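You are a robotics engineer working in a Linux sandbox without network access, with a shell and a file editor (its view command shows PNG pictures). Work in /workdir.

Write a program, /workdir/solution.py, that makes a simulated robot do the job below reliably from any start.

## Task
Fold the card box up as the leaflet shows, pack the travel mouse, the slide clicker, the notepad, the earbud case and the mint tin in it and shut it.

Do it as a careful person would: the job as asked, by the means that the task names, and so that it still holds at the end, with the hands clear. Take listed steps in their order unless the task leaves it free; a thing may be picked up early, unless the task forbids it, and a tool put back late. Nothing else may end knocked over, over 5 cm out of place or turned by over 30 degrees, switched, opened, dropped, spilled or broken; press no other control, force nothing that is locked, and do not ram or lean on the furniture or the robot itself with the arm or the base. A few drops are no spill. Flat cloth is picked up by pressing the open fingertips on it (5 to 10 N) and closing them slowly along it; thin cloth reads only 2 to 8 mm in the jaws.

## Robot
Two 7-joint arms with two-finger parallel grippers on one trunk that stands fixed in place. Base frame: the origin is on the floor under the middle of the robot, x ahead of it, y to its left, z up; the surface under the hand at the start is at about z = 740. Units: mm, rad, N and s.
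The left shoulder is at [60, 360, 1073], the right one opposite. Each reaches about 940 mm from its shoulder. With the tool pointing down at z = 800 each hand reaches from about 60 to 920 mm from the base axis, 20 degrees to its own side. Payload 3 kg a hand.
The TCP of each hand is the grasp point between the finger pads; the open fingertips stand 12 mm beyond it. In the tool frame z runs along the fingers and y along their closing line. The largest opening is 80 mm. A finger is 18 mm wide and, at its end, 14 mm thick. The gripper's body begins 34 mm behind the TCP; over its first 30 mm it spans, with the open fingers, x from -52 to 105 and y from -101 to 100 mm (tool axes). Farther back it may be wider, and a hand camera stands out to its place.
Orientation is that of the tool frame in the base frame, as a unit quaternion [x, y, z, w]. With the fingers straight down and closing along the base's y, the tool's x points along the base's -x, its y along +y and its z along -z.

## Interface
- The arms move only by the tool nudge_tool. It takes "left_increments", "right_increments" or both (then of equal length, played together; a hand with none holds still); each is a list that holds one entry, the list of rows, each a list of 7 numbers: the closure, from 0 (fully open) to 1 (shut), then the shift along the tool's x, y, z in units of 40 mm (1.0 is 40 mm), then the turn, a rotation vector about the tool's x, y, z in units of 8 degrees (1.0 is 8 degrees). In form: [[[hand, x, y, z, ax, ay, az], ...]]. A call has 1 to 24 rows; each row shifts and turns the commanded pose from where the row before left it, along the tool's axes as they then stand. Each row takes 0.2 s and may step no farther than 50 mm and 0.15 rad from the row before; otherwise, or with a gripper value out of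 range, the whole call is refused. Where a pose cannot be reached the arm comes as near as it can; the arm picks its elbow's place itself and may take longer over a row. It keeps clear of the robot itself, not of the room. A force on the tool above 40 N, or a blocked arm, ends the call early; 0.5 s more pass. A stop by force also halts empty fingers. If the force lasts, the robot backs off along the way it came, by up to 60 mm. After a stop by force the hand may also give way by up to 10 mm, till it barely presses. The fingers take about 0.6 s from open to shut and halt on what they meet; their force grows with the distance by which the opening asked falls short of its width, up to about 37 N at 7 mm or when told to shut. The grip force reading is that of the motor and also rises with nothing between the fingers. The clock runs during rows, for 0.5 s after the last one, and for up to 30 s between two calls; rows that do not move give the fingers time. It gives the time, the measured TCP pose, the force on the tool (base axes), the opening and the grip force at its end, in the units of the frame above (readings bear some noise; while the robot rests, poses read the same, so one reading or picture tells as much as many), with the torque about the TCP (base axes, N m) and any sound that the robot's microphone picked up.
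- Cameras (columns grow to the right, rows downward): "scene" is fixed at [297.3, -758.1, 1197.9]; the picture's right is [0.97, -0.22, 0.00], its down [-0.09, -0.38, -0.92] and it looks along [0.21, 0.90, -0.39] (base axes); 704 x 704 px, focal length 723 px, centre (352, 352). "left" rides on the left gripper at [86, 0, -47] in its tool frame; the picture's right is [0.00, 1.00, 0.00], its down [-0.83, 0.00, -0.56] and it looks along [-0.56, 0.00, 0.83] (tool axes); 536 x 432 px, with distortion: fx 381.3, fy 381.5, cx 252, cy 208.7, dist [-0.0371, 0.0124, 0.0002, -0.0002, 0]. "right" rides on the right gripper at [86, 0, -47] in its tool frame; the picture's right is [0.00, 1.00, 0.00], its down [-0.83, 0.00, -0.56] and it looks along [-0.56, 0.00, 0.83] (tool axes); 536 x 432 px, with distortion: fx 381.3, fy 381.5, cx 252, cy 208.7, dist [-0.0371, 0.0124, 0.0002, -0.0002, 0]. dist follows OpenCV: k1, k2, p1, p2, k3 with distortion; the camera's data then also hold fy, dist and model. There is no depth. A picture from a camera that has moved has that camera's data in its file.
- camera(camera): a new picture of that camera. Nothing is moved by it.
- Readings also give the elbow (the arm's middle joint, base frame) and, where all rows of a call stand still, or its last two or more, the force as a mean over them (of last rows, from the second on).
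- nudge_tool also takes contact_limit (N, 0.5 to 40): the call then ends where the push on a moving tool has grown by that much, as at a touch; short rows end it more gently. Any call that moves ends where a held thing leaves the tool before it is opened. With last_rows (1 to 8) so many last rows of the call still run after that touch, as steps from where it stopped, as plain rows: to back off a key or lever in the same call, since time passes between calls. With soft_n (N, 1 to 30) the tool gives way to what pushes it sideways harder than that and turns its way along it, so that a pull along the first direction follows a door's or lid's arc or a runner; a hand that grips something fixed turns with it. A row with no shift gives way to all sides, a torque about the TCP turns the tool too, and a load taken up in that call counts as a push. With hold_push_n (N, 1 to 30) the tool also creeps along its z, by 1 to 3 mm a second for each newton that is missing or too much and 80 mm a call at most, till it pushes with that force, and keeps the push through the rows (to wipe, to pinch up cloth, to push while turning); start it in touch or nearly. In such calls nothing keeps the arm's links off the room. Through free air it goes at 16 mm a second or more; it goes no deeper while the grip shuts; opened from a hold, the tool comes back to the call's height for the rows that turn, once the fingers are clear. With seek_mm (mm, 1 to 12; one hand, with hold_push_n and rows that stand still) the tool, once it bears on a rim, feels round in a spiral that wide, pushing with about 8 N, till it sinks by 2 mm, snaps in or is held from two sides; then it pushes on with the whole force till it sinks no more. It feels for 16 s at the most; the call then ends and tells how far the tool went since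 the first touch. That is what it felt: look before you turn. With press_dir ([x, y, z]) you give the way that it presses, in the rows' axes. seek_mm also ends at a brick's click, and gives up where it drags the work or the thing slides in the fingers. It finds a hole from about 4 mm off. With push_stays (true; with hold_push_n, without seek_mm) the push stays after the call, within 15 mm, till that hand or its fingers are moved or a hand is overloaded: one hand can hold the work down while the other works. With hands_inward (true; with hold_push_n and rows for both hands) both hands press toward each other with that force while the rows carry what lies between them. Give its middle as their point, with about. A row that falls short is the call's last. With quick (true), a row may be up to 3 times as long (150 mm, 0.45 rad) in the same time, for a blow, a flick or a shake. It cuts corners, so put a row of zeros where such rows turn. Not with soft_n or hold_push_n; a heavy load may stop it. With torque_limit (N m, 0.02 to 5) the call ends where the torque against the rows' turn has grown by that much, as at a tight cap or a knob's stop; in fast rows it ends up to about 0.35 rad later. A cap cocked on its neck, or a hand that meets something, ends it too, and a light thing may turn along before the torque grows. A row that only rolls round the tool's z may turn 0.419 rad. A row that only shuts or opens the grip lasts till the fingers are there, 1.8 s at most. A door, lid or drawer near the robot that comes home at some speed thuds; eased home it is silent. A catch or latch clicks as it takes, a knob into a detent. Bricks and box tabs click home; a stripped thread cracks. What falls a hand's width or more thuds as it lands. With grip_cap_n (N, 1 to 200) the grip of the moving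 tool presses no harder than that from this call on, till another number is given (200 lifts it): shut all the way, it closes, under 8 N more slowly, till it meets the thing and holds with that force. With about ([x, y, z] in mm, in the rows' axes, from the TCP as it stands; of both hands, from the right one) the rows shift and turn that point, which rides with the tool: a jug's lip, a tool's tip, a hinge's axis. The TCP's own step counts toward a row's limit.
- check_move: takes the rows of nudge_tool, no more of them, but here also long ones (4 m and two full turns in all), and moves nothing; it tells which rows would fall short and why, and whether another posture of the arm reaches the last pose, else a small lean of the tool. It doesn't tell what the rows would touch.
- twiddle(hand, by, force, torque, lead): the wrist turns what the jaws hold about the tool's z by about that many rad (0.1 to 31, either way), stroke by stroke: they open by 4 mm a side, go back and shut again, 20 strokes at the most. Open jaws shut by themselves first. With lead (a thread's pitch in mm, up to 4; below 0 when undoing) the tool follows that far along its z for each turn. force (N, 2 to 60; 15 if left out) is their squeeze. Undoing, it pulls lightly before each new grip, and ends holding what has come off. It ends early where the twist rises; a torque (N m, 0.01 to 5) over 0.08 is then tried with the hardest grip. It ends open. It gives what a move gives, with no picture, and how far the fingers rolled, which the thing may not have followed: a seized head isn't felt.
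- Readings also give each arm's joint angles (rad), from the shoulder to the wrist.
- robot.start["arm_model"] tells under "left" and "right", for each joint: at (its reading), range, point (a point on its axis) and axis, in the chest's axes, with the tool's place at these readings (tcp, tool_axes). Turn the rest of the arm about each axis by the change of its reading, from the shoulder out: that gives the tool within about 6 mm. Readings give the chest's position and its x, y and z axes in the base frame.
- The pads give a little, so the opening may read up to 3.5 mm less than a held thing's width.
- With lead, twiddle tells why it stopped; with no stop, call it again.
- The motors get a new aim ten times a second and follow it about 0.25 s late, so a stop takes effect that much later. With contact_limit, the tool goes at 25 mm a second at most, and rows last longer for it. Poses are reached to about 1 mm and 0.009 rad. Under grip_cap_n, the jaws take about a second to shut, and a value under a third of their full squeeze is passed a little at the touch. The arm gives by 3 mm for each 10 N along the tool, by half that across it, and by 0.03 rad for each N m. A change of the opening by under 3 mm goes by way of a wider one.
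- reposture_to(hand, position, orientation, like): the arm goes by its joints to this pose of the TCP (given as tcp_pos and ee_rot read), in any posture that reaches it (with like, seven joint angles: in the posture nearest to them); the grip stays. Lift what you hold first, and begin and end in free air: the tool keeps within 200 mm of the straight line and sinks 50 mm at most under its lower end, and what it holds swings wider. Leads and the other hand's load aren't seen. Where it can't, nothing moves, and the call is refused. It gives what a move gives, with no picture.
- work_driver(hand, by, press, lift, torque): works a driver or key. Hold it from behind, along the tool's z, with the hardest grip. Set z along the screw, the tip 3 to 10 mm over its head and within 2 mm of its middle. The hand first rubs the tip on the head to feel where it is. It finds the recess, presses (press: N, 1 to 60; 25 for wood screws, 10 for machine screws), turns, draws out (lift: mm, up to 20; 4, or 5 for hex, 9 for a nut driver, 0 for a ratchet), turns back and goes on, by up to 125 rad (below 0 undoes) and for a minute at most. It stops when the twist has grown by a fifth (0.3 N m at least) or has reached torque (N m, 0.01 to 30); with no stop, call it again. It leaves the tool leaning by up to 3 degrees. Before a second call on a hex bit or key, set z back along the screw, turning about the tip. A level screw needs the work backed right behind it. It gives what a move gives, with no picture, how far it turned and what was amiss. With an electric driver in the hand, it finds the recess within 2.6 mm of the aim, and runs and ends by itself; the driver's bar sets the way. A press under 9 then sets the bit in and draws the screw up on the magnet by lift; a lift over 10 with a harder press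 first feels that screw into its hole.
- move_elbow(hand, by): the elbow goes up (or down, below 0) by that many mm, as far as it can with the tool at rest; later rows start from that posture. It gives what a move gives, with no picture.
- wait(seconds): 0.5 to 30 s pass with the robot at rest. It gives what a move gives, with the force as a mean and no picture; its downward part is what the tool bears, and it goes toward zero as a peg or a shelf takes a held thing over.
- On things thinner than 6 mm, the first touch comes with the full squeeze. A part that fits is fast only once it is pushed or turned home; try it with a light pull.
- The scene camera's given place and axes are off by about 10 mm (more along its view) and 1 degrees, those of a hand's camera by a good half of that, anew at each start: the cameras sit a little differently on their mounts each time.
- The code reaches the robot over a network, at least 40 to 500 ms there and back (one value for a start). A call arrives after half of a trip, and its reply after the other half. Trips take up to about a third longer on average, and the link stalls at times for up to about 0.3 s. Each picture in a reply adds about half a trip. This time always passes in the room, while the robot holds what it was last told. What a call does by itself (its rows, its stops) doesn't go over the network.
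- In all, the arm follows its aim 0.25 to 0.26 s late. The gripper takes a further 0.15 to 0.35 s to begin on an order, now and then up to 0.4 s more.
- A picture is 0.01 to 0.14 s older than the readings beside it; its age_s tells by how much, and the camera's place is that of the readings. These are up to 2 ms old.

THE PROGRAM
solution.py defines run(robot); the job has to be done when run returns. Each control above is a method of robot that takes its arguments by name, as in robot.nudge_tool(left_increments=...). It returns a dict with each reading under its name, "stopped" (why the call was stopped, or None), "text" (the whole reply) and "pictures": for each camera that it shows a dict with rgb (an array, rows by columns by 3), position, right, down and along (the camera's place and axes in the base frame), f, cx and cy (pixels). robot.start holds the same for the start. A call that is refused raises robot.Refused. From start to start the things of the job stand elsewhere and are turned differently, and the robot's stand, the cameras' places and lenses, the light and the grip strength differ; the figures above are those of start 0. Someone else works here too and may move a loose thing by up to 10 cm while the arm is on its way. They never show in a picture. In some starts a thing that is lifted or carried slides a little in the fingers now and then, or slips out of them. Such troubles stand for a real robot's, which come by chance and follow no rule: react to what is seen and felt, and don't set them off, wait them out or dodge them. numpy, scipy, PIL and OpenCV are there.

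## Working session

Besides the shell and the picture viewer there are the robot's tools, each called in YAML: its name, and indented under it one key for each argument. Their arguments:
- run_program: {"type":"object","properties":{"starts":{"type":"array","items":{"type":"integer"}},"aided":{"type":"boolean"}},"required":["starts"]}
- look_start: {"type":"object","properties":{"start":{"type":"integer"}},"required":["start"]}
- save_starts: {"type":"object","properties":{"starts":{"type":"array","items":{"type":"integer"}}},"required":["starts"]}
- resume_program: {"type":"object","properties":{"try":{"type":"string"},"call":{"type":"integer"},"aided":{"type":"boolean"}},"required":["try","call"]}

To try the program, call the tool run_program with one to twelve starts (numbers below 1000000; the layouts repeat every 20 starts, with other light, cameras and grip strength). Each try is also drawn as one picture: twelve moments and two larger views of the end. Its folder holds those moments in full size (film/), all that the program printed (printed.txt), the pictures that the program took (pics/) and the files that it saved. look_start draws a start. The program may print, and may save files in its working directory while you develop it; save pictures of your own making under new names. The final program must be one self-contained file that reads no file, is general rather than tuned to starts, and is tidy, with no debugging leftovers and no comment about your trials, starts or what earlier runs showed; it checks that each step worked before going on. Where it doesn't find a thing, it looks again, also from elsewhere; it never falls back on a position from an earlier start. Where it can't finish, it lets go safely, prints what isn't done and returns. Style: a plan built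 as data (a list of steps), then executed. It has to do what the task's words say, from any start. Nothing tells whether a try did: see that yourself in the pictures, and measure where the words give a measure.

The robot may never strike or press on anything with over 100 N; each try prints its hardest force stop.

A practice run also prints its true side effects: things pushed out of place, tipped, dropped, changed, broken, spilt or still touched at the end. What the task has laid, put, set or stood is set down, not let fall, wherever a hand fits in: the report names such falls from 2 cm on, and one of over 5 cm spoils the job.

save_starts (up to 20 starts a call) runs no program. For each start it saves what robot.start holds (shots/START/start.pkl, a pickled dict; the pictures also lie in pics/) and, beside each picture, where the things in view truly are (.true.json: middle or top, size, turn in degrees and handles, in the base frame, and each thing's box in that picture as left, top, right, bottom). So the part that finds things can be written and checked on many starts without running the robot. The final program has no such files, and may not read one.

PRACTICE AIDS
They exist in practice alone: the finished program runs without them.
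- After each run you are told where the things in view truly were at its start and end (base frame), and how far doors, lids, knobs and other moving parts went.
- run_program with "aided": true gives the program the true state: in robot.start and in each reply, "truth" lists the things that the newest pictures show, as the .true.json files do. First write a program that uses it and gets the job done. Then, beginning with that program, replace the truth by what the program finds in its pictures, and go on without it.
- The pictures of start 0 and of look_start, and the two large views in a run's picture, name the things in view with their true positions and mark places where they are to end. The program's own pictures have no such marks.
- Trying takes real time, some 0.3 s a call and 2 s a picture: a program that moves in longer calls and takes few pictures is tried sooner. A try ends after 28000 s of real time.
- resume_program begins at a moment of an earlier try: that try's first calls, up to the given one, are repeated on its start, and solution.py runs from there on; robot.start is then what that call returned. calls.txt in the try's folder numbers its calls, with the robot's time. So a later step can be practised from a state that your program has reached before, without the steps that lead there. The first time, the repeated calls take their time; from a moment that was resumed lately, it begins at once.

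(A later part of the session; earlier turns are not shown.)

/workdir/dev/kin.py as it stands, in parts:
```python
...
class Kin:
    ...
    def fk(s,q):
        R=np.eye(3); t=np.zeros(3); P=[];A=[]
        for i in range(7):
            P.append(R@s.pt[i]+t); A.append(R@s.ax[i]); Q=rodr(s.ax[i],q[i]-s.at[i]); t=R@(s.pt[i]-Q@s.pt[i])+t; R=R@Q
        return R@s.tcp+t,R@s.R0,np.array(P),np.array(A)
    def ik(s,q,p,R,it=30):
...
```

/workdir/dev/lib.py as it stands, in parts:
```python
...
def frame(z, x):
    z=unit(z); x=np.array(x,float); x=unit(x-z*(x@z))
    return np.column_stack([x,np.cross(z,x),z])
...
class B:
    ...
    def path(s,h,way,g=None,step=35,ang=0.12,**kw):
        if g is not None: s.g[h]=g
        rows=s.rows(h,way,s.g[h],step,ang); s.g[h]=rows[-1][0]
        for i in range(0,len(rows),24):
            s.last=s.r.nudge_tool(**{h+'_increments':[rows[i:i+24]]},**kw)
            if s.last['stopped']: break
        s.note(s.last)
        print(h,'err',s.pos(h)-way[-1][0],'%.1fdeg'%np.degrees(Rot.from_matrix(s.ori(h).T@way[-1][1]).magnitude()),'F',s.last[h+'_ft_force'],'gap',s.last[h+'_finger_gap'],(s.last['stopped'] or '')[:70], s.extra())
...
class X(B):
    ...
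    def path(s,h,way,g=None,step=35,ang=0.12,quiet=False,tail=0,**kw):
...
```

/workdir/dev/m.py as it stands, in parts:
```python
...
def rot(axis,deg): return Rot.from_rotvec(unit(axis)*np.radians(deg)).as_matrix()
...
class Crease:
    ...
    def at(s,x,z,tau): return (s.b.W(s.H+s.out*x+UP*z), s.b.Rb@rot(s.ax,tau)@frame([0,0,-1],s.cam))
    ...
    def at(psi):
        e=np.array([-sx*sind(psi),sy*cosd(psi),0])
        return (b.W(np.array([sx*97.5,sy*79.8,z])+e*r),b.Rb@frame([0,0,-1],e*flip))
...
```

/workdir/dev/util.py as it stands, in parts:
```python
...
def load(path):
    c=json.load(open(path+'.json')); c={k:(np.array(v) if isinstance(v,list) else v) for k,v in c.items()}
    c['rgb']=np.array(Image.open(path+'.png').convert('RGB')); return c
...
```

View /workdir/start0/pics/000_scene.png

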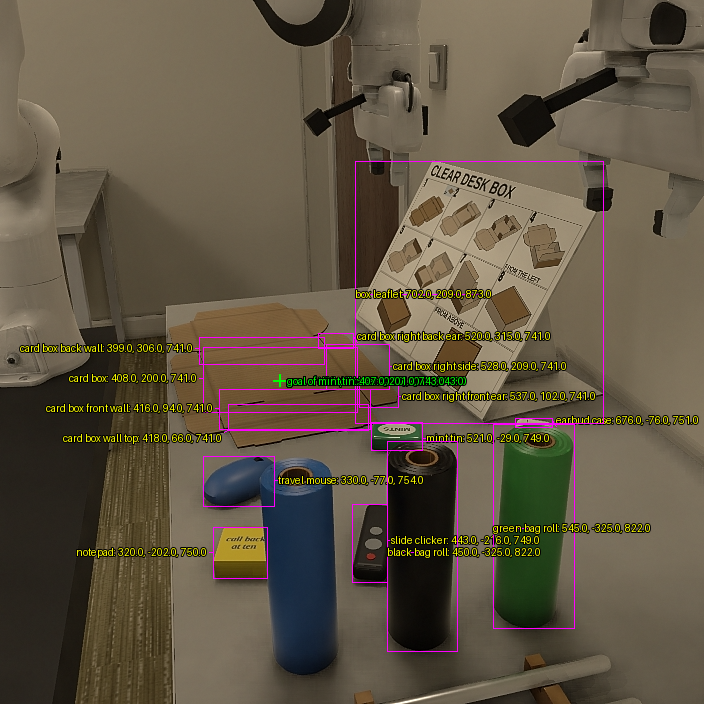

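View /workdir/pics/plan.png

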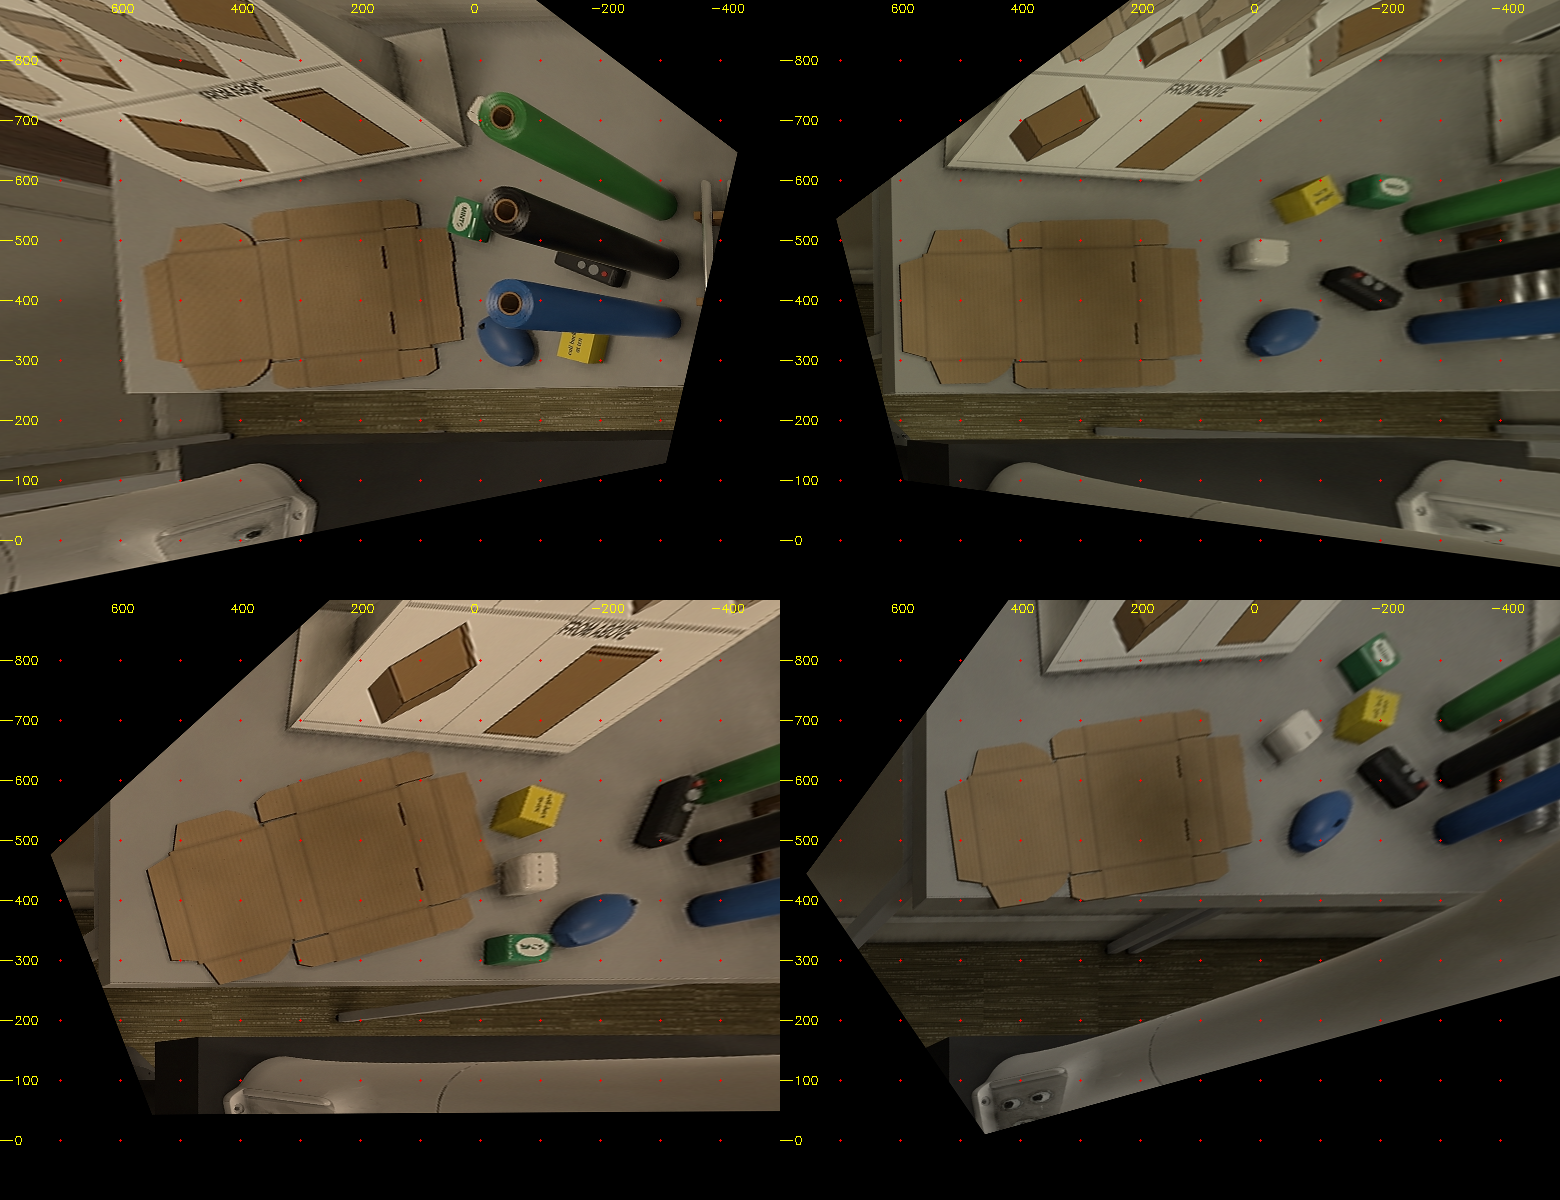

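View /workdir/pics/leaf.png

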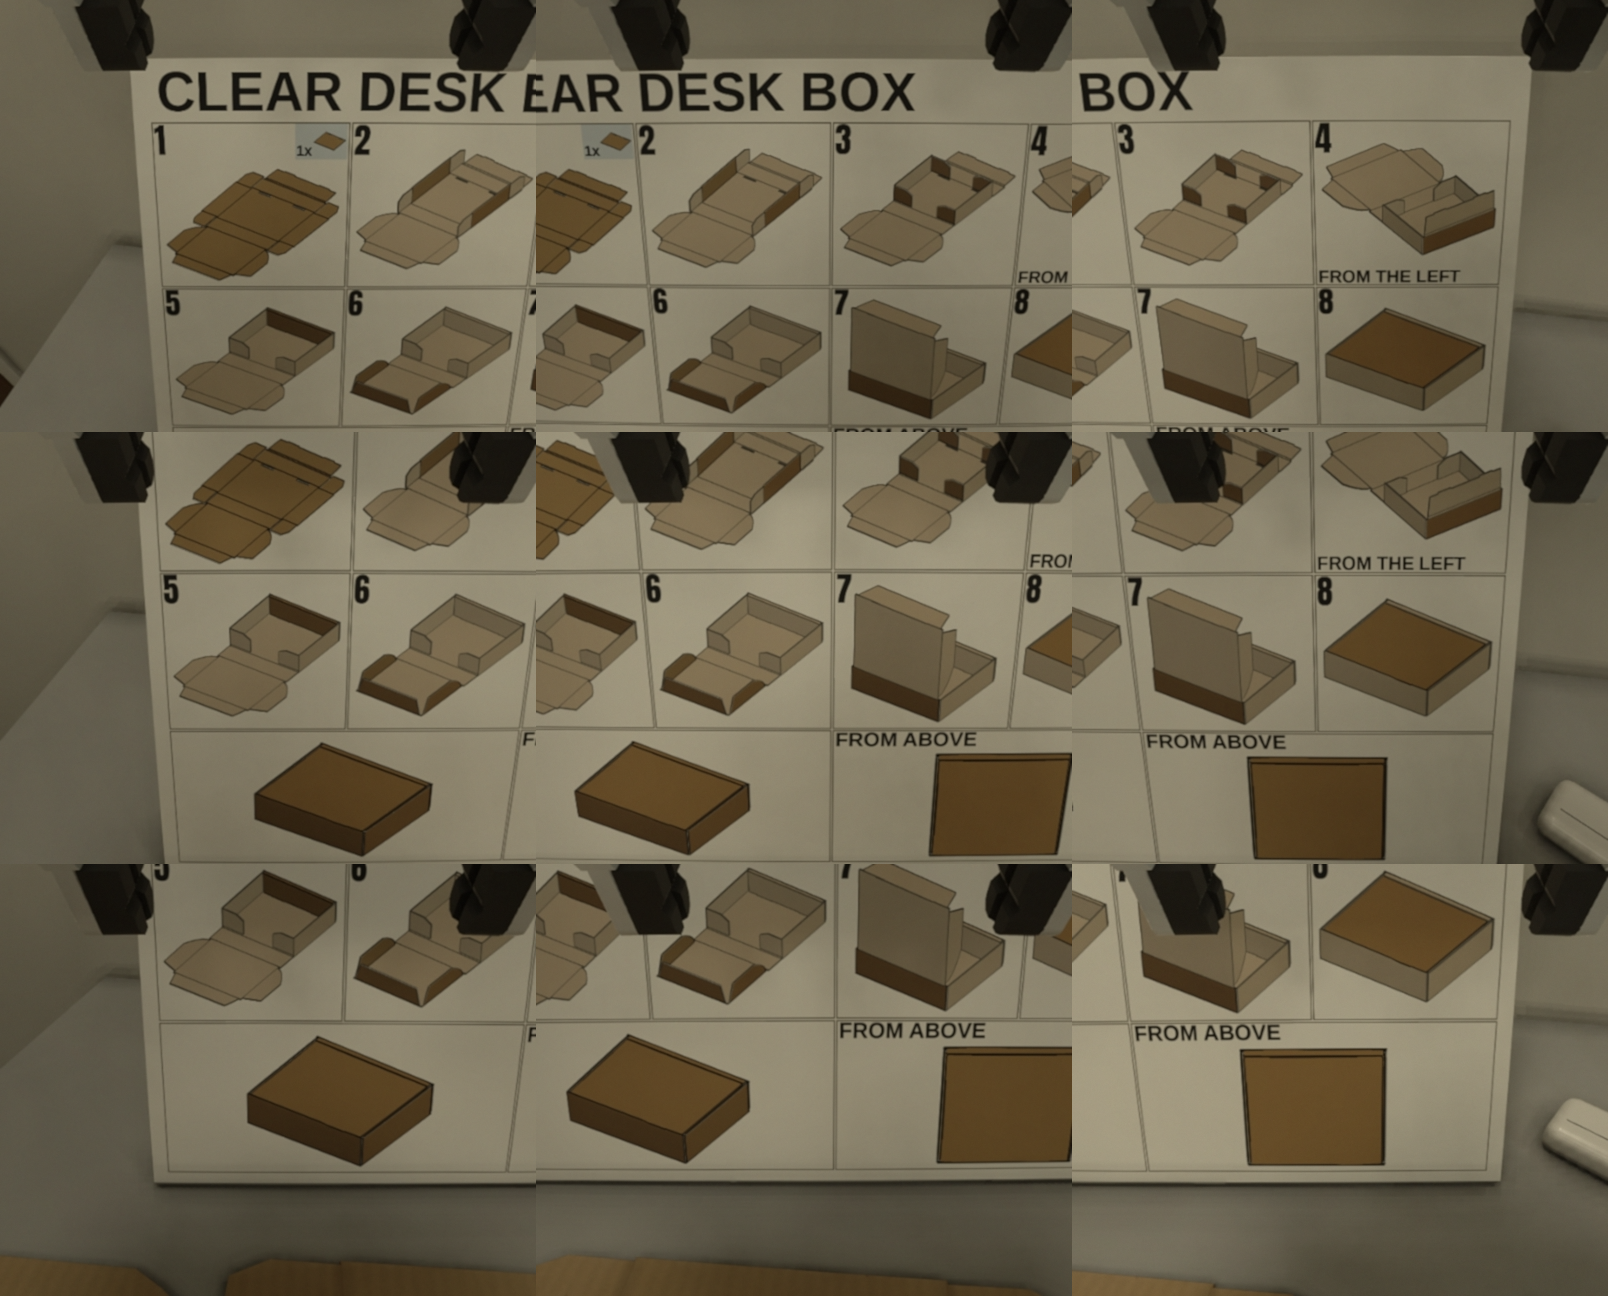

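View /workdir/runs/049_start10/film.png

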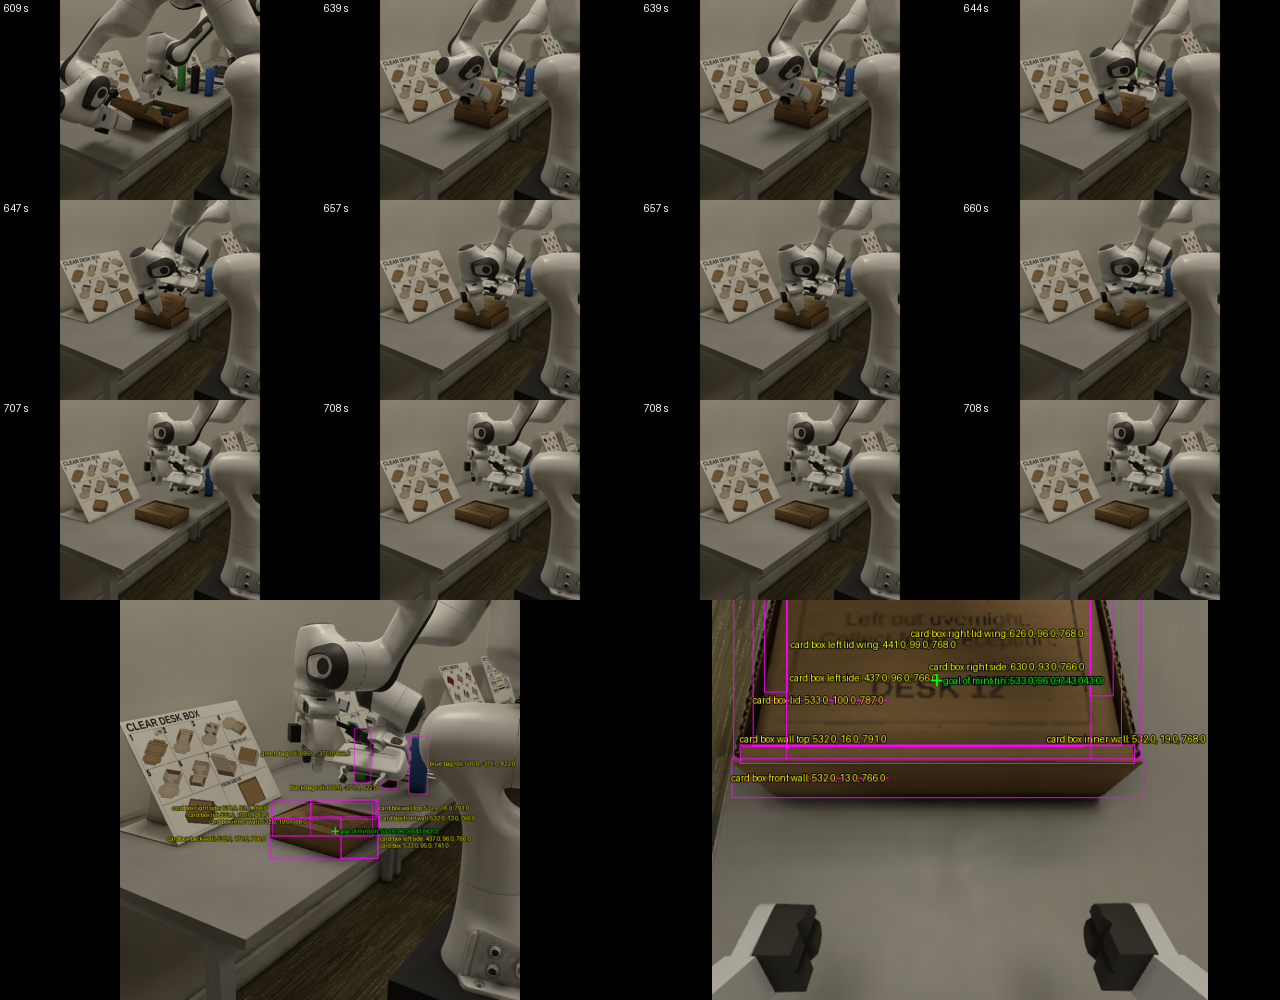

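```bash
cd /workdir; cat > /tmp/a.py <<'E'
import json,glob,pickle,numpy as np
for s in range(20):
    T={}
    for f in glob.glob(f'shots/{s}/pics/*.true.json'):
        j=json.load(open(f))
        for t in (j if isinstance(j,list) else j.get('things',j)): T[t['name']]=t
    b=T['card box']
    if s==0:
        for k,t in T.items(): print(t)
    it=['travel mouse','slide clicker','notepad','earbud case','mint tin']
    st=pickle.load(open(f'shots/{s}/start.pkl','rb'))
    print(s,b['centre'],b['yaw'],b['size'],'|',' '.join('%s(%d,%d,%d)'%(n[:2],*T[n]['centre'][:2],T[n]['yaw']) for n in it if n in T),'| roll',[T[k]['centre'][:2] for k in T if 'blue' in k],'leaf',T.get('box leaflet',{}).get('centre'),T.get('box leaflet',{}).get('yaw'),np.round(st['left_tcp_pos']),np.round(st['right_tcp_pos']))
print(st.keys()); print({k:v for k,v in st['pictures']['left'].items() if k!='rgb'})
E
python /tmp/a.py | cut -c1-330; cat runs/025_start10/printed.txt | cut -c1-200; ls -la --time-style=full-iso runs | tail -8
```

```text
{'name': 'card box', 'centre': [408.0, 200.0, 741.0], 'size': [193.0, 163.0, 3.0], 'yaw': 5.0, 'tilt': 0, 'foot_top_z': [740.0, 743.0], 'box': [160, -26, 378, 1]}
{'name': 'travel mouse', 'centre': [330.0, -77.0, 754.0], 'size': [54.0, 89.0, 28.0], 'yaw': -62.0, 'tilt': 0, 'foot_top_z': [740.0, 768.0]}
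{'name': 'card box inside', 'top': [407.0, 201.0, 743.0], 'size': [166.0, 126.0], 'yaw': 5.0}
{'name': 'slide clicker', 'centre': [443.0, -216.0, 749.0], 'size': [32.0, 100.0, 18.0], 'yaw': 157.0, 'tilt': 0, 'foot_top_z': [740.0, 758.0]}
{'name': 'notepad', 'centre': [320.0, -202.0, 750.0], 'size': [50.0, 50.0, 20.0], 'yaw': -15.0, 'tilt': 0, 'foot_top_z': [740.0, 760.0]}
{'name': 'earbud case', 'centre': [676.0, -76.0, 751.0], 'size': [56.0, 44.0, 22.0], 'yaw': 56.0, 'tilt': 0, 'foot_top_z': [740.0, 762.0], 'box': [-37, 158, 19, 216]}
{'name': 'mint tin', 'centre': [521.0, -29.0, 749.0], 'size': [60.0, 42.0, 19.0], 'yaw': 162.0, 'tilt': 0, 'foot_top_z': [740.0, 759.0], 'box': [-36, -24, 3, 65]}
{'name': 'box leaflet', 'centre': [702.0, 209.0, 873.0], 'size': [420.0, 193.0, 265.0], 'yaw': -81.0, 'tilt': 0, 'foot_top_z': [740.0, 1005.0], 'box': [-12, 84, 540, 441]}
{'name': 'green bag roll', 'centre': [545.0, -325.0, 822.0], 'size': [52.0, 52.0, 164.0], 'yaw': -90.0, 'tilt': 0, 'foot_top_z': [740.0, 904.0]}
{'name': 'card box right side', 'centre': [528.0, 209.0, 741.0], 'moves': 'turns', 'axis': [0.08, -1.0, 0.0], 'pivot': [504.0, 207.0, 741.0], 'now': 0.0, 'shut_open': [90.0, 0.0], 'box': [169, -20, 374, 64]}
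{'name': 'card box right front ear', 'centre': [537.0, 102.0, 741.0], 'handles': [[534.0, 79.0, 741.0]], 'moves': 'turns', 'axis': [-1.0, -0.08, 0.0], 'pivot': [535.0, 131.0, 741.0], 'now': -0.0, 'shut_open': [90.0, 0.0], 'box': [95, 4, 180, 66]}
{'name': 'black bag roll', 'centre': [450.0, -325.0, 822.0], 'size': [52.0, 52.0, 164.0], 'yaw': -90.0, 'tilt': 0, 'foot_top_z': [740.0, 904.0]}
{'name': 'card box right back ear', 'centre': [520.0, 315.0, 741.0], 'handles': [[514.0, 335.0, 741.0]], 'moves': 'turns', 'axis': [1.0, 0.08, 0.0], 'pivot': [523.0, 287.0, 741.0], 'now': 0.0, 'shut_open': [90.0, 0.0], 'box': [367, -21, 447, 47]}
{'name': 'card box front wall', 'centre': [416.0, 94.0, 741.0], 'moves': 'turns', 'axis': [-1.0, -0.08, 0.0], 'pivot': [414.0, 118.0, 741.0], 'now': -0.0, 'shut_open': [90.0, 0.0], 'box': [96, -26, 166, 8]}
{'name': 'card box wall top', 'centre': [418.0, 66.0, 741.0], 'moves': 'turns', 'axis': [-1.0, -0.08, 0.0], 'pivot': [418.0, 69.0, 741.0], 'now': -0.0, 'shut_open': [90.0, 0.0], 'box': [88, -25, 102, 2]}
{'name': 'card box back wall', 'centre': [399.0, 306.0, 741.0], 'moves': 'turns', 'axis': [1.0, 0.08, 0.0], 'pivot': [401.0, 281.0, 741.0], 'now': -0.0, 'shut_open': [90.0, 0.0], 'box': [377, -25, 435, -19]}
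0 [408.0, 200.0, 741.0] 5.0 [193.0, 163.0, 3.0] | tr(330,-77,-62) sl(443,-216,157) no(320,-202,-15) ea(676,-76,56) mi(521,-29,162) | roll [] leaf [702.0, 209.0, 873.0] -81.0 [ 572.  188. 1032.] [ 628. -283. 1071.]
1 [503.0, 71.0, 741.0] -2.0 [193.0, 163.0, 3.0] | tr(437,-222,96) sl(481,-319,-73) no(589,-280,-7) ea(548,-168,71) mi(671,-349,-72) | roll [[405.0, -475.0]] leaf [785.0, -15.0, 873.0] -90.0 [ 664.   33. 1078.] [ 432. -382. 1000.]
2 [589.0, 266.0, 741.0] -25.0 [193.0, 163.0, 3.0] | tr(456,-20,1) sl(491,-183,109) no(629,-151,-101) ea(726,-125,-173) mi(665,-5,152) | roll [[505.0, -275.0]] leaf None None [ 584.  308. 1035.] [ 596. -274.  996.]
3 [519.0, 117.0, 741.0] 23.0 [193.0, 163.0, 3.0] | tr(457,-170,-70) sl(628,-242,111) no(514,-264,79) ea(683,-330,-70) mi(629,-139,54) | roll [[455.0, -425.0]] leaf None None [ 526.   96. 1007.] [ 430. -298. 1029.]
4 [561.0, 140.0, 741.0] 10.0 [193.0, 163.0, 3.0] | tr(594,-280,-89) sl(479,-246,-133) no(767,-244,-78) ea(742,-151,31) mi(600,-126,99) | roll [[505.0, -425.0]] leaf None None [ 616.  135. 1006.] [ 498. -291. 1034.]
5 [403.0, 244.0, 741.0] 1.0 [193.0, 163.0, 3.0] | tr(349,-58,-131) sl(423,-198,-30) no(573,-110,119) ea(481,-22,-95) mi(587,-233,-98) | roll [] leaf [723.0, 274.0, 873.0] -94.0 [524. 259. 973.] [ 628. -303. 1020.]
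6 [469.0, 188.0, 741.0] -5.0 [193.0, 163.0, 3.0] | tr(541,-193,93) sl(371,-218,165) no(664,-99,-86) ea(319,-42,59) mi(422,-87,124) | roll [[355.0, -325.0]] leaf [714.0, 194.0, 873.0] -93.0 [ 618.  217. 1008.] [ 559. -243.  972.]
7 [496.0, 173.0, 741.0] -17.0 [193.0, 163.0, 3.0] | tr(425,-165,-122) sl(592,-202,170) no(673,-108,51) ea(539,-107,-174) mi(678,-190,-159) | roll [[455.0, -375.0]] leaf None None [525. 226. 974.] [ 550. -310. 1021.]
8 [492.0, 181.0, 741.0] -15.0 [193.0, 163.0, 3.0] | tr(500,-95,150) sl(500,-222,95) no(641,-249,-172) ea(691,-174,160) mi(647,-69,6) | roll [[455.0, -325.0]] leaf None None [ 546.  212. 1034.] [ 552. -343. 1027.]
9 [511.0, 232.0, 741.0] 30.0 [193.0, 163.0, 3.0] | tr(440,-66,73) sl(630,-68,24) no(509,-196,-55) ea(711,-244,-139) mi(602,-227,-158) | roll [[455.0, -325.0]] leaf None None [ 498.  242. 1010.] [ 514. -265. 1003.]
10 [549.0, 168.0, 741.0] 8.0 [193.0, 163.0, 3.0] | tr(509,-123,71) sl(582,-250,136) no(680,-200,-14) ea(647,-71,41) mi(770,-204,34) | roll [[505.0, -375.0]] leaf None None [ 601.  179. 1037.] [ 550. -275.  983.]
11 [546.0, 91.0, 741.0] -22.0 [193.0, 163.0, 3.0] | tr(514,-208,92) sl(704,-172,70) no(488,-303,145) ea(655,-278,-31) mi(767,-359,153) | roll [[505.0, -475.0]] leaf None None [545. 151. 979.] [ 425. -304.  979.]
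12 [441.0, 241.0, 741.0] 15.0 [193.0, 163.0, 3.0] | tr(337,-82,-136) sl(500,-197,-113) no(504,13,161) ea(408,13,2) mi(294,25,-91) | roll [[355.0, -275.0]] leaf [719.0, 136.0, 873.0] -97.0 [ 530.  280. 1056.] [ 532. -190. 1073.]
13 [496.0, 119.0, 741.0] 9.0 [193.0, 163.0, 3.0] | tr(451,-145,162) sl(652,-142,141) no(425,-290,-103) ea(611,-246,17) mi(754,-143,5) | roll [[455.0, -375.0]] leaf None None [ 582.  102. 1072.] [ 546. -394.  991.]
14 [583.0, 60.0, 741.0] 7.0 [193.0, 163.0, 3.0] | tr(521,-212,-141) sl(639,-374,56) no(619,-259,112) ea(711,-278,-41) mi(721,-149,-3) | roll [[555.0, -475.0]] leaf None None [533.  48. 996.] [ 426. -291.  974.]
15 [450.0, 193.0, 741.0] 10.0 [193.0, 163.0, 3.0] | sl(513,-99,-111) no(592,-241,-42) ea(409,-185,-112) mi(505,-188,70) | roll [[355.0, -375.0]] leaf [718.0, 141.0, 873.0] -92.0 [ 648.  154. 1022.] [ 576. -380. 1029.]
16 [500.0, 35.0, 741.0] 14.0 [193.0, 163.0, 3.0] | tr(384,-184,106) sl(512,-279,-16) no(465,-393,174) ea(385,-335,-10) mi(651,-252,85) | roll [[405.0, -475.0]] leaf [785.0, 47.0, 873.0] -90.0 [616.  39. 987.] [ 434. -432. 1017.]
17 [457.0, 159.0, 741.0] -7.0 [193.0, 163.0, 3.0] | tr(429,-83,-99) sl(423,-185,-140) no(569,-290,-67) ea(399,-297,-124) mi(581,-70,57) | roll [[405.0, -375.0]] leaf None None [ 499.  192. 1081.] [ 530. -294. 1017.]
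18 [594.0, 66.0, 741.0] 23.0 [193.0, 163.0, 3.0] | tr(533,-205,46) sl(564,-334,49) no(777,-332,-76) ea(697,-255,-102) mi(780,-240,33) | roll [[505.0, -475.0]] leaf None None [535.  94. 986.] [ 511. -400.  994.]
19 [559.0, 243.0, 741.0] 26.0 [193.0, 163.0, 3.0] | tr(569,-60,80) sl(474,-163,-38) no(668,-252,77) ea(718,-104,-127) mi(622,-161,-145) | roll [[505.0, -325.0]] leaf None None [ 500.  233. 1043.] [ 507. -186.  982.]
dict_keys(['stopped', 'text', 't', 'left_tcp_pos', 'left_ee_rot', 'left_ft_force', 'left_wrist_torque', 'left_finger_gap', 'left_grip_force', 'left_joint angles', 'left_elbow', 'right_tcp_pos', 'right_ee_rot', 'right_ft_force', 'right_wrist_torque', 'right_finger_gap', 'right_grip_force', 'right_joint angles', 'right_elbow', 'ch
{'position': array([ 414.1,  233. , 1091.3]), 'right': array([-1.e-04,  1.e+00,  7.e-04]), 'down': array([ 8.267e-01, -3.000e-04,  5.627e-01]), 'along': array([ 5.627e-01,  6.000e-04, -8.267e-01]), 'f': 381.3, 'cx': 252.0, 'cy': 208.7, 'fy': 381.5, 'dist': array([-0.0371,  0.0124,  0.0002, -0.0002,  0.    ]), 'model': 'radial', 
  left side beside phi 0.1 gap 79.9 grip 0 F 0.5 1.2 M -0.05 tau -17.2 tcp 21.8 2.8 otip 56.3 -20.67 piv -0.7 1
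  left side hooked phi 0.1 gap 79.9 grip 0 F 0.8 -0.2 M 0.01 tau -16.9 tcp 0.9 41.6 otip 35.5 18.29 piv -1.7 32
  left side g62    phi 0.2 gap 61.8 grip 0 F 0.1 -0.4 M -0.02 tau -17.0 tcp 5.9 41.6 otip 31.8 20.89 piv -4.8 34
  left side g48    phi 0.2 gap 47.9 grip 0 F -0.3 -0.1 M -0.02 tau -17.0 tcp 10.2 40.4 otip 29.5 21.72 piv -5.8 35
  left side g34    phi 7.1 gap 34.8 grip 3 F 0.1 -0.1 M -0.10 tau -17.2 tcp 15.1 40.3 otip 28.2 23.50 piv -1.9 33
  ! right stopped in row 3 (right hand): the held thing left the tool; the comma  err [1.7 0.3 0.7]
  left side g20    phi 23.5 gap 20.6 grip 3 F -0.0 0.0 M -0.09 tau -16.9 tcp 20.9 38.7 otip 27.2 24.04 piv 6.1 28
  left side g0     phi 67.8 gap 2.5 grip 35 F 0.2 0.3 M -0.20 tau -17.2 tcp 27.7 38.3 otip 25.3 26.28 piv 21.2 18
   BOX  t=30 [504.0, 175.0, 751.0] 7.0 5 {'left side': 67.8, 'right side': 2.7}
  ! right stopped in row 6 (right hand): the force on the tool changed by as muc  err [-1.6  1.3 28. ]
  left side seat   phi 72.3 gap 2.5 grip 35 F 0.9 -0.9 M -0.17 tau -17.2 tcp 29.1 21.3 otip 26.7 9.28 piv 22.1 2
  left side raised phi 104.8 gap 2.5 grip 35 F 0.6 11.9 M -0.07 tau 15.1 tcp -6.1 21.7 otip -1.7 10.24 piv -0.7 1
  left side open   phi 52.4 gap 23.8 grip 0 F 0.4 1.5 M 0.00 tau -23.6 tcp 8.3 19.3 otip 14.4 3.36 piv -0.6 1
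  left side shut   phi 61.8 gap 2.2 grip 35 F -1.4 3.3 M -0.17 tau -24.1 tcp 18.4 47.0 otip 14.4 35.41 piv -5.7 1
  left side over   phi 127.3 gap 2.1 grip 35 F -6.4 19.8 M 0.20 tau 35.4 tcp -33.3 42.7 otip -25.3 33.36 piv -2.6 1
  left side top    phi 144.8 gap 6.9 grip 13 F 6.7 29.6 M 0.38 tau 27.9 tcp -38.9 33.6 otip -30.2 24.44 piv 0.2 1
  left side back   phi 81.8 gap 13.3 grip 0 F 0.4 0.4 M 0.01 tau 2.5 tcp -1.9 48.8 otip 5.2 36.90 piv -9.9 2
  left side SET    phi 81.8 gap 30.3 grip 0 F -0.1 -0.1 M -0.03 tau 2.7 tcp -2.1 48.8 otip 13.7 37.32 piv -9.9 2
   BOX  t=55 [513.0, 179.0, 742.0] 8.0 0 {'left side': 81.8, 'left front ear': -11.7, 'left back ear': -11.5}
drwxr-xr-x  2 agent agent 4096 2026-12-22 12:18:57.757072920 +0000 044_start10
drwxr-xr-x  2 agent agent 4096 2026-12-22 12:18:59.353072996 +0000 045_start10
drwxr-xr-x  2 agent agent 4096 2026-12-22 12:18:59.361072996 +0000 046_start10
drwxr-xr-x  2 agent agent 4096 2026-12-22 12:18:59.357072996 +0000 047_start10
drwxr-xr-x  2 agent agent 4096 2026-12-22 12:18:59.357072996 +0000 048_start10
drwxr-xr-x  2 agent agent 4096 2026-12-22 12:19:00.889073069 +0000 049_start10
drwxr-xr-x  2 agent agent 4096 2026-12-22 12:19:00.885073069 +0000 050_start10
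drwxr-xr-x  2 agent agent 4096 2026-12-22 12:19:00.889073069 +0000 051_start0
```

```bash
cd /workdir; grep -h "commanded\|out of reach" runs/*/printed.txt | cut -c1-400 | sort | uniq | awk 'length>200' | head -8; cat runs/034_start10/printed.txt | tail -32 | cut -c1-400; cat > /tmp/a.py <<'E'
import sys; sys.path.insert(0,'dev')
from kin import *; from m import frame,rot,UP
st=pickle.load(open('shots/0/start.pkl','rb'))
K={h:Kin(st['arm_model'][h]) for h in ('left','right')}
print(st['arm_model']['left']['range'])
for s in (1,2,3):
    t=pickle.load(open(f'shots/{s}/start.pkl','rb')); print(K['left'].fk(np.array(t['left_joint angles']))[0],t['left_tcp_pos'],t['chest position'])
def view(cam,hd,tilt):
    R=rot(UP,hd)@frame([0,0,-1],[-1,0,0])@rot([0,1,0],tilt)
    return np.array(cam)-R@np.array([86,0,-47]),R
print(view((500,230,1180),0,34)[1]@np.array([-.56,0,.83]))
for h,c,hd,ti in [('left',(450,230,1180),0,25),('left',(500,230,1180),0,34),('left',(420,230,1120),0,20),('left',(480,400,1080),-90,20),('left',(480,480,1080),-90,10),('left',(620,250,1080),-170,20),('left',(480,60,1080),70,20),('left',(480,60,1080),90,20),
   ('right',(450,-170,1180),0,25),('right',(520,-170,1180),0,34),('right',(480,0,1080),90,20),('right',(480,-50,1080),90,10),('right',(380,100,1080),0,15),('right',(560,80,1080),170,15)]:
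    p,R=view(c,hd,ti); q=K[h].at.copy(); p0,R0,_,_=K[h].fk(q); sg=1
    for u in np.linspace(0,1,12)[1:]:
        Ru=rot(UP,hd*u)@frame([0,0,-1],[-1,0,0])@rot([0,1,0],ti*u); q,e,a=K[h].ik(q,p0+(p-p0)*u,Ru)
    print(h,c,hd,ti,p,np.round(q,2).tolist(),round(e,1),round(a,1))
E
python /tmp/a.py
```

```text
   FREE phi 30.3 gap 61.3 grip 0.2 F [-4.8 -2.  13.7] tq -0.11 outer [66.7 34.7] inner [10.7  9.7] stopped in row 4 (right hand): the force on the tool passed its limit at 40 N (the readings are from after the stop); the commanded pose is now the measured one
   left side bent phi 50.2 gap 52.7 grip 1.9 F [-0.6 -0.3  0.6] outer [21.8  6.8] inner [-30.8   3.7] stopped in row 7 (right hand): the force on the tool passed its limit at 40 N (the readings are from after the stop); the commanded pose is now the measured one
   left side open phi 27.7 gap 35.8 grip 0.1 F [-0.5 -0.3  2.6] outer [-6.5 25.7] inner [-38.5   9.5] stopped in row 3 (right hand): the force on the tool passed its limit at 40 N (the readings are from after the stop); the commanded pose is now the measured one
   phi 0.0 th -3.0 gap 79.9 grip 0.0 F [0.2 0.6 1. ] tqY -0.02 outer tip [-147.8    0.6] edge [-145.5    1.5] inner tip [-55.    5.5] stopped in row 4 (right hand): the force on the tool passed its limit at 40 N (the readings are from after the stop); the commanded pose is now the measured one
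   phi 0.9 th -2.1 gap 67.1 grip 0.1 F [-3.7 -1.1 19.3] tqY -0.00 outer tip [-139.7    0.9] edge [-138.3    2.3] inner tip [-59.7   3.8] stopped in row 3 (right hand): the force on the tool passed its limit at 40 N (the readings are from after the stop); the commanded pose is now the measured one
   phi 0.9 th -2.4 gap 79.5 grip 0.0 F [-8.6 -5.  20.3] tqY 0.06 outer tip [-149.2    0.4] edge [-140.4    2.3] inner tip [-56.8   4.2] stopped in row 1 (right hand): the force on the tool passed its limit at 40 N (the readings are from after the stop); the commanded pose is now the measured one
   th22 g50 phi 43.0 gap 65.0 grip 0.1 F [-0.5  0.5  1.7] tq -0.09 outer [50.8 31. ] inner [-10.    7.9] stopped in row 2 (right hand): the force on the tool passed its limit at 42 N (the readings are from after the stop); the commanded pose is now the measured one
   th25 g10 phi 28.3 gap 16.3 grip 5.2 F [-9.  -0.6 30.7] tq 0.01 outer [23.4 16.7] inner [8.7 9.6] stopped in row 3 (right hand): the force on the tool passed its limit at 40 N (the readings are from after the stop); the commanded pose is now the measured one
   front start [89.6, 76.1, 102.8] ears None None sides 88.7 88.7 back -0.2 F [0.1 0.1 1.4] gap 36.0 tcp [  2.2 -78.6  19.4] box [0. 0. 2.] 0.0 0 
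['stopped', 'text', 't', 'left_tcp_pos', 'left_ee_rot', 'left_ft_force', 'left_mean force', 'left_wrist_torque', 'left_finger_gap', 'left_grip_force', 'left_joint angles', 'left_elbow', 'right_tcp_pos', 'right_ee_rot', 'right_ft_force', 'right_mean force', 'right_wrist_torque', 'right_finger_gap', 'right_grip_force', 'right_joint angles', 'right_elbow', "right joints allow a turn about the tool's 
  ! right  heard: click, click err [0.  1.8 0.7]
   front down0 [90.6, 87.9, 92.6] ears None None sides 89.1 89.1 back -0.0 F [-5.2 -3.4 34.7] gap 36.0 tcp [  2.2 -76.8  17.6] box [0. 0. 1.] 0.0 0 heard: click, click
t: 317.1
left_tcp_pos: [513.9, 329.8, 755.3]
left_ee_rot: [0.708, 0.706, 0.0, 0.0]
left_ft_force: [0.4, 0.0, 2.3]
left_mean force: [0.31, 0.17, 1.89]
left_wrist_torque: [0.0, 0.07, 0.02]
left_finger_gap: 80.1
left_grip_force: 0.0
left_joint angles: [0.019, 0.449, 0.033, 2.496, -0.068, 0.199, -1.459]
left_elbow: [273.2, 351.7, 1321.4]
right_tcp_pos: [517.2, 53.2, 757.6]
right_ee_rot: [0.001, 1.0, 0.006, 0.006]
right_ft_force: [-5.6, -3.7, 35.3]
right_mean force: [-5.16, -3.4, 34.68]
right_wrist_torque: [0.16, -0.01, 0.01]
right_finger_gap: 36.0
right_grip_force: 0.0
right_joint angles: [0.429, 0.74, 0.295, 1.916, -0.396, 0.524, 0.997]
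right_elbow: [293.6, -225.4, 1251.4]
right joints allow a turn about the tool's z of: [1.92, -5.061]
chest position: [-0.7, -0.2, 1072.9]
chest axes: [[1.0, 0.0, 0.0007], [0.0, 1.0, 0.0002], [-0.0007, -0.0002, 1.0]]
heard: click, click
   front free [89.4, 87.1, 92.0] ears None None sides 89.2 89.2 back -0.3 F [0.5 0.1 0.7] gap 36.0 tcp [  1.6 -81.8  72.4] box [0. 0. 2.] 0.0 0 
[[-2.86234, 2.86234], [-1.72788, 1.72788], [-2.86234, 2.86234], [0.10472, 3.03687], [-2.86234, 2.86234], [-0.57596, 3.12414], [-3.64774, 2.07694]]
[ 664.    33.5 1078.5] [663.5, 32.9, 1078.3] [-0.1, -0.1, 1072.9]
[ 584.2  307.2 1035.6] [583.8, 307.8, 1034.8] [-0.2, 0.1, 1073.2]
[ 526.3   96.5 1007.2] [526.3, 95.9, 1007.4] [0.1, -0.1, 1073.0]
[ 0.  0. -1.]
left (450, 230, 1180) 0 25 [ 508.1  230.  1101.1] [0.22, 0.0, 0.02, 1.94, 0.1, 1.62, 0.22] 0.0 0.0
left (500, 230, 1180) 0 34 [ 545.   230.  1092.9] [0.19, 0.23, 0.02, 1.68, 0.12, 1.81, 0.21] 0.0 0.0
left (420, 230, 1120) 0 20 [ 484.7  230.  1046.4] [0.23, -0.08, 0.03, 2.19, 0.09, 1.38, 0.23] 0.0 0.0
left (480, 400, 1080) -90 20 [ 480.   335.3 1006.4] [0.2, -0.26, -0.02, 2.53, -0.43, 0.97, -1.13] 0.0 0.0
left (480, 480, 1080) -90 10 [ 480.   403.5 1018.8] [0.12, -0.32, -0.16, 2.55, -0.29, 0.91, -1.43] 0.0 0.0
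left (620, 250, 1080) -170 20 [ 556.2  238.8 1006.4] [0.26, -0.13, -0.01, 2.51, -0.32, 0.47, -2.45] 0.0 0.0
left (480, 60, 1080) 70 20 [ 502.1  120.8 1006.4] [0.31, -0.05, 0.09, 2.32, 0.46, 0.9, 1.33] 0.0 0.0
left (480, 60, 1080) 90 20 [ 480.   124.7 1006.4] [0.32, -0.17, 0.12, 2.48, 0.51, 0.74, 1.65] 0.0 0.0
right (450, -170, 1180) 0 25 [ 508.1 -170.  1101.1] [0.23, 0.05, 0.12, 1.88, 0.14, 1.62, 0.32] 0.0 0.0
right (520, -170, 1180) 0 34 [ 565.  -170.  1092.9] [0.21, 0.34, 0.1, 1.52, 0.14, 1.85, 0.31] 0.0 0.0
right (480, 0, 1080) 90 20 [ 480.    64.7 1006.4] [0.57, 0.38, 0.33, 1.71, -0.34, 1.37, -0.55] 0.0 0.0
right (480, -50, 1080) 90 10 [ 480.    26.5 1018.8] [0.48, 0.2, 0.32, 1.94, -0.2, 1.15, -0.68] 0.0 0.0
right (380, 100, 1080) 0 15 [ 450.9  100.  1012.3] [0.55, 0.34, 0.3, 1.76, 0.1, 1.23, 0.79] 0.0 0.0
right (560, 80, 1080) 170 15 [ 490.2   92.3 1012.3] [0.48, 0.24, 0.4, 1.97, -0.42, 0.86, -1.84] 0.0 0.0
```

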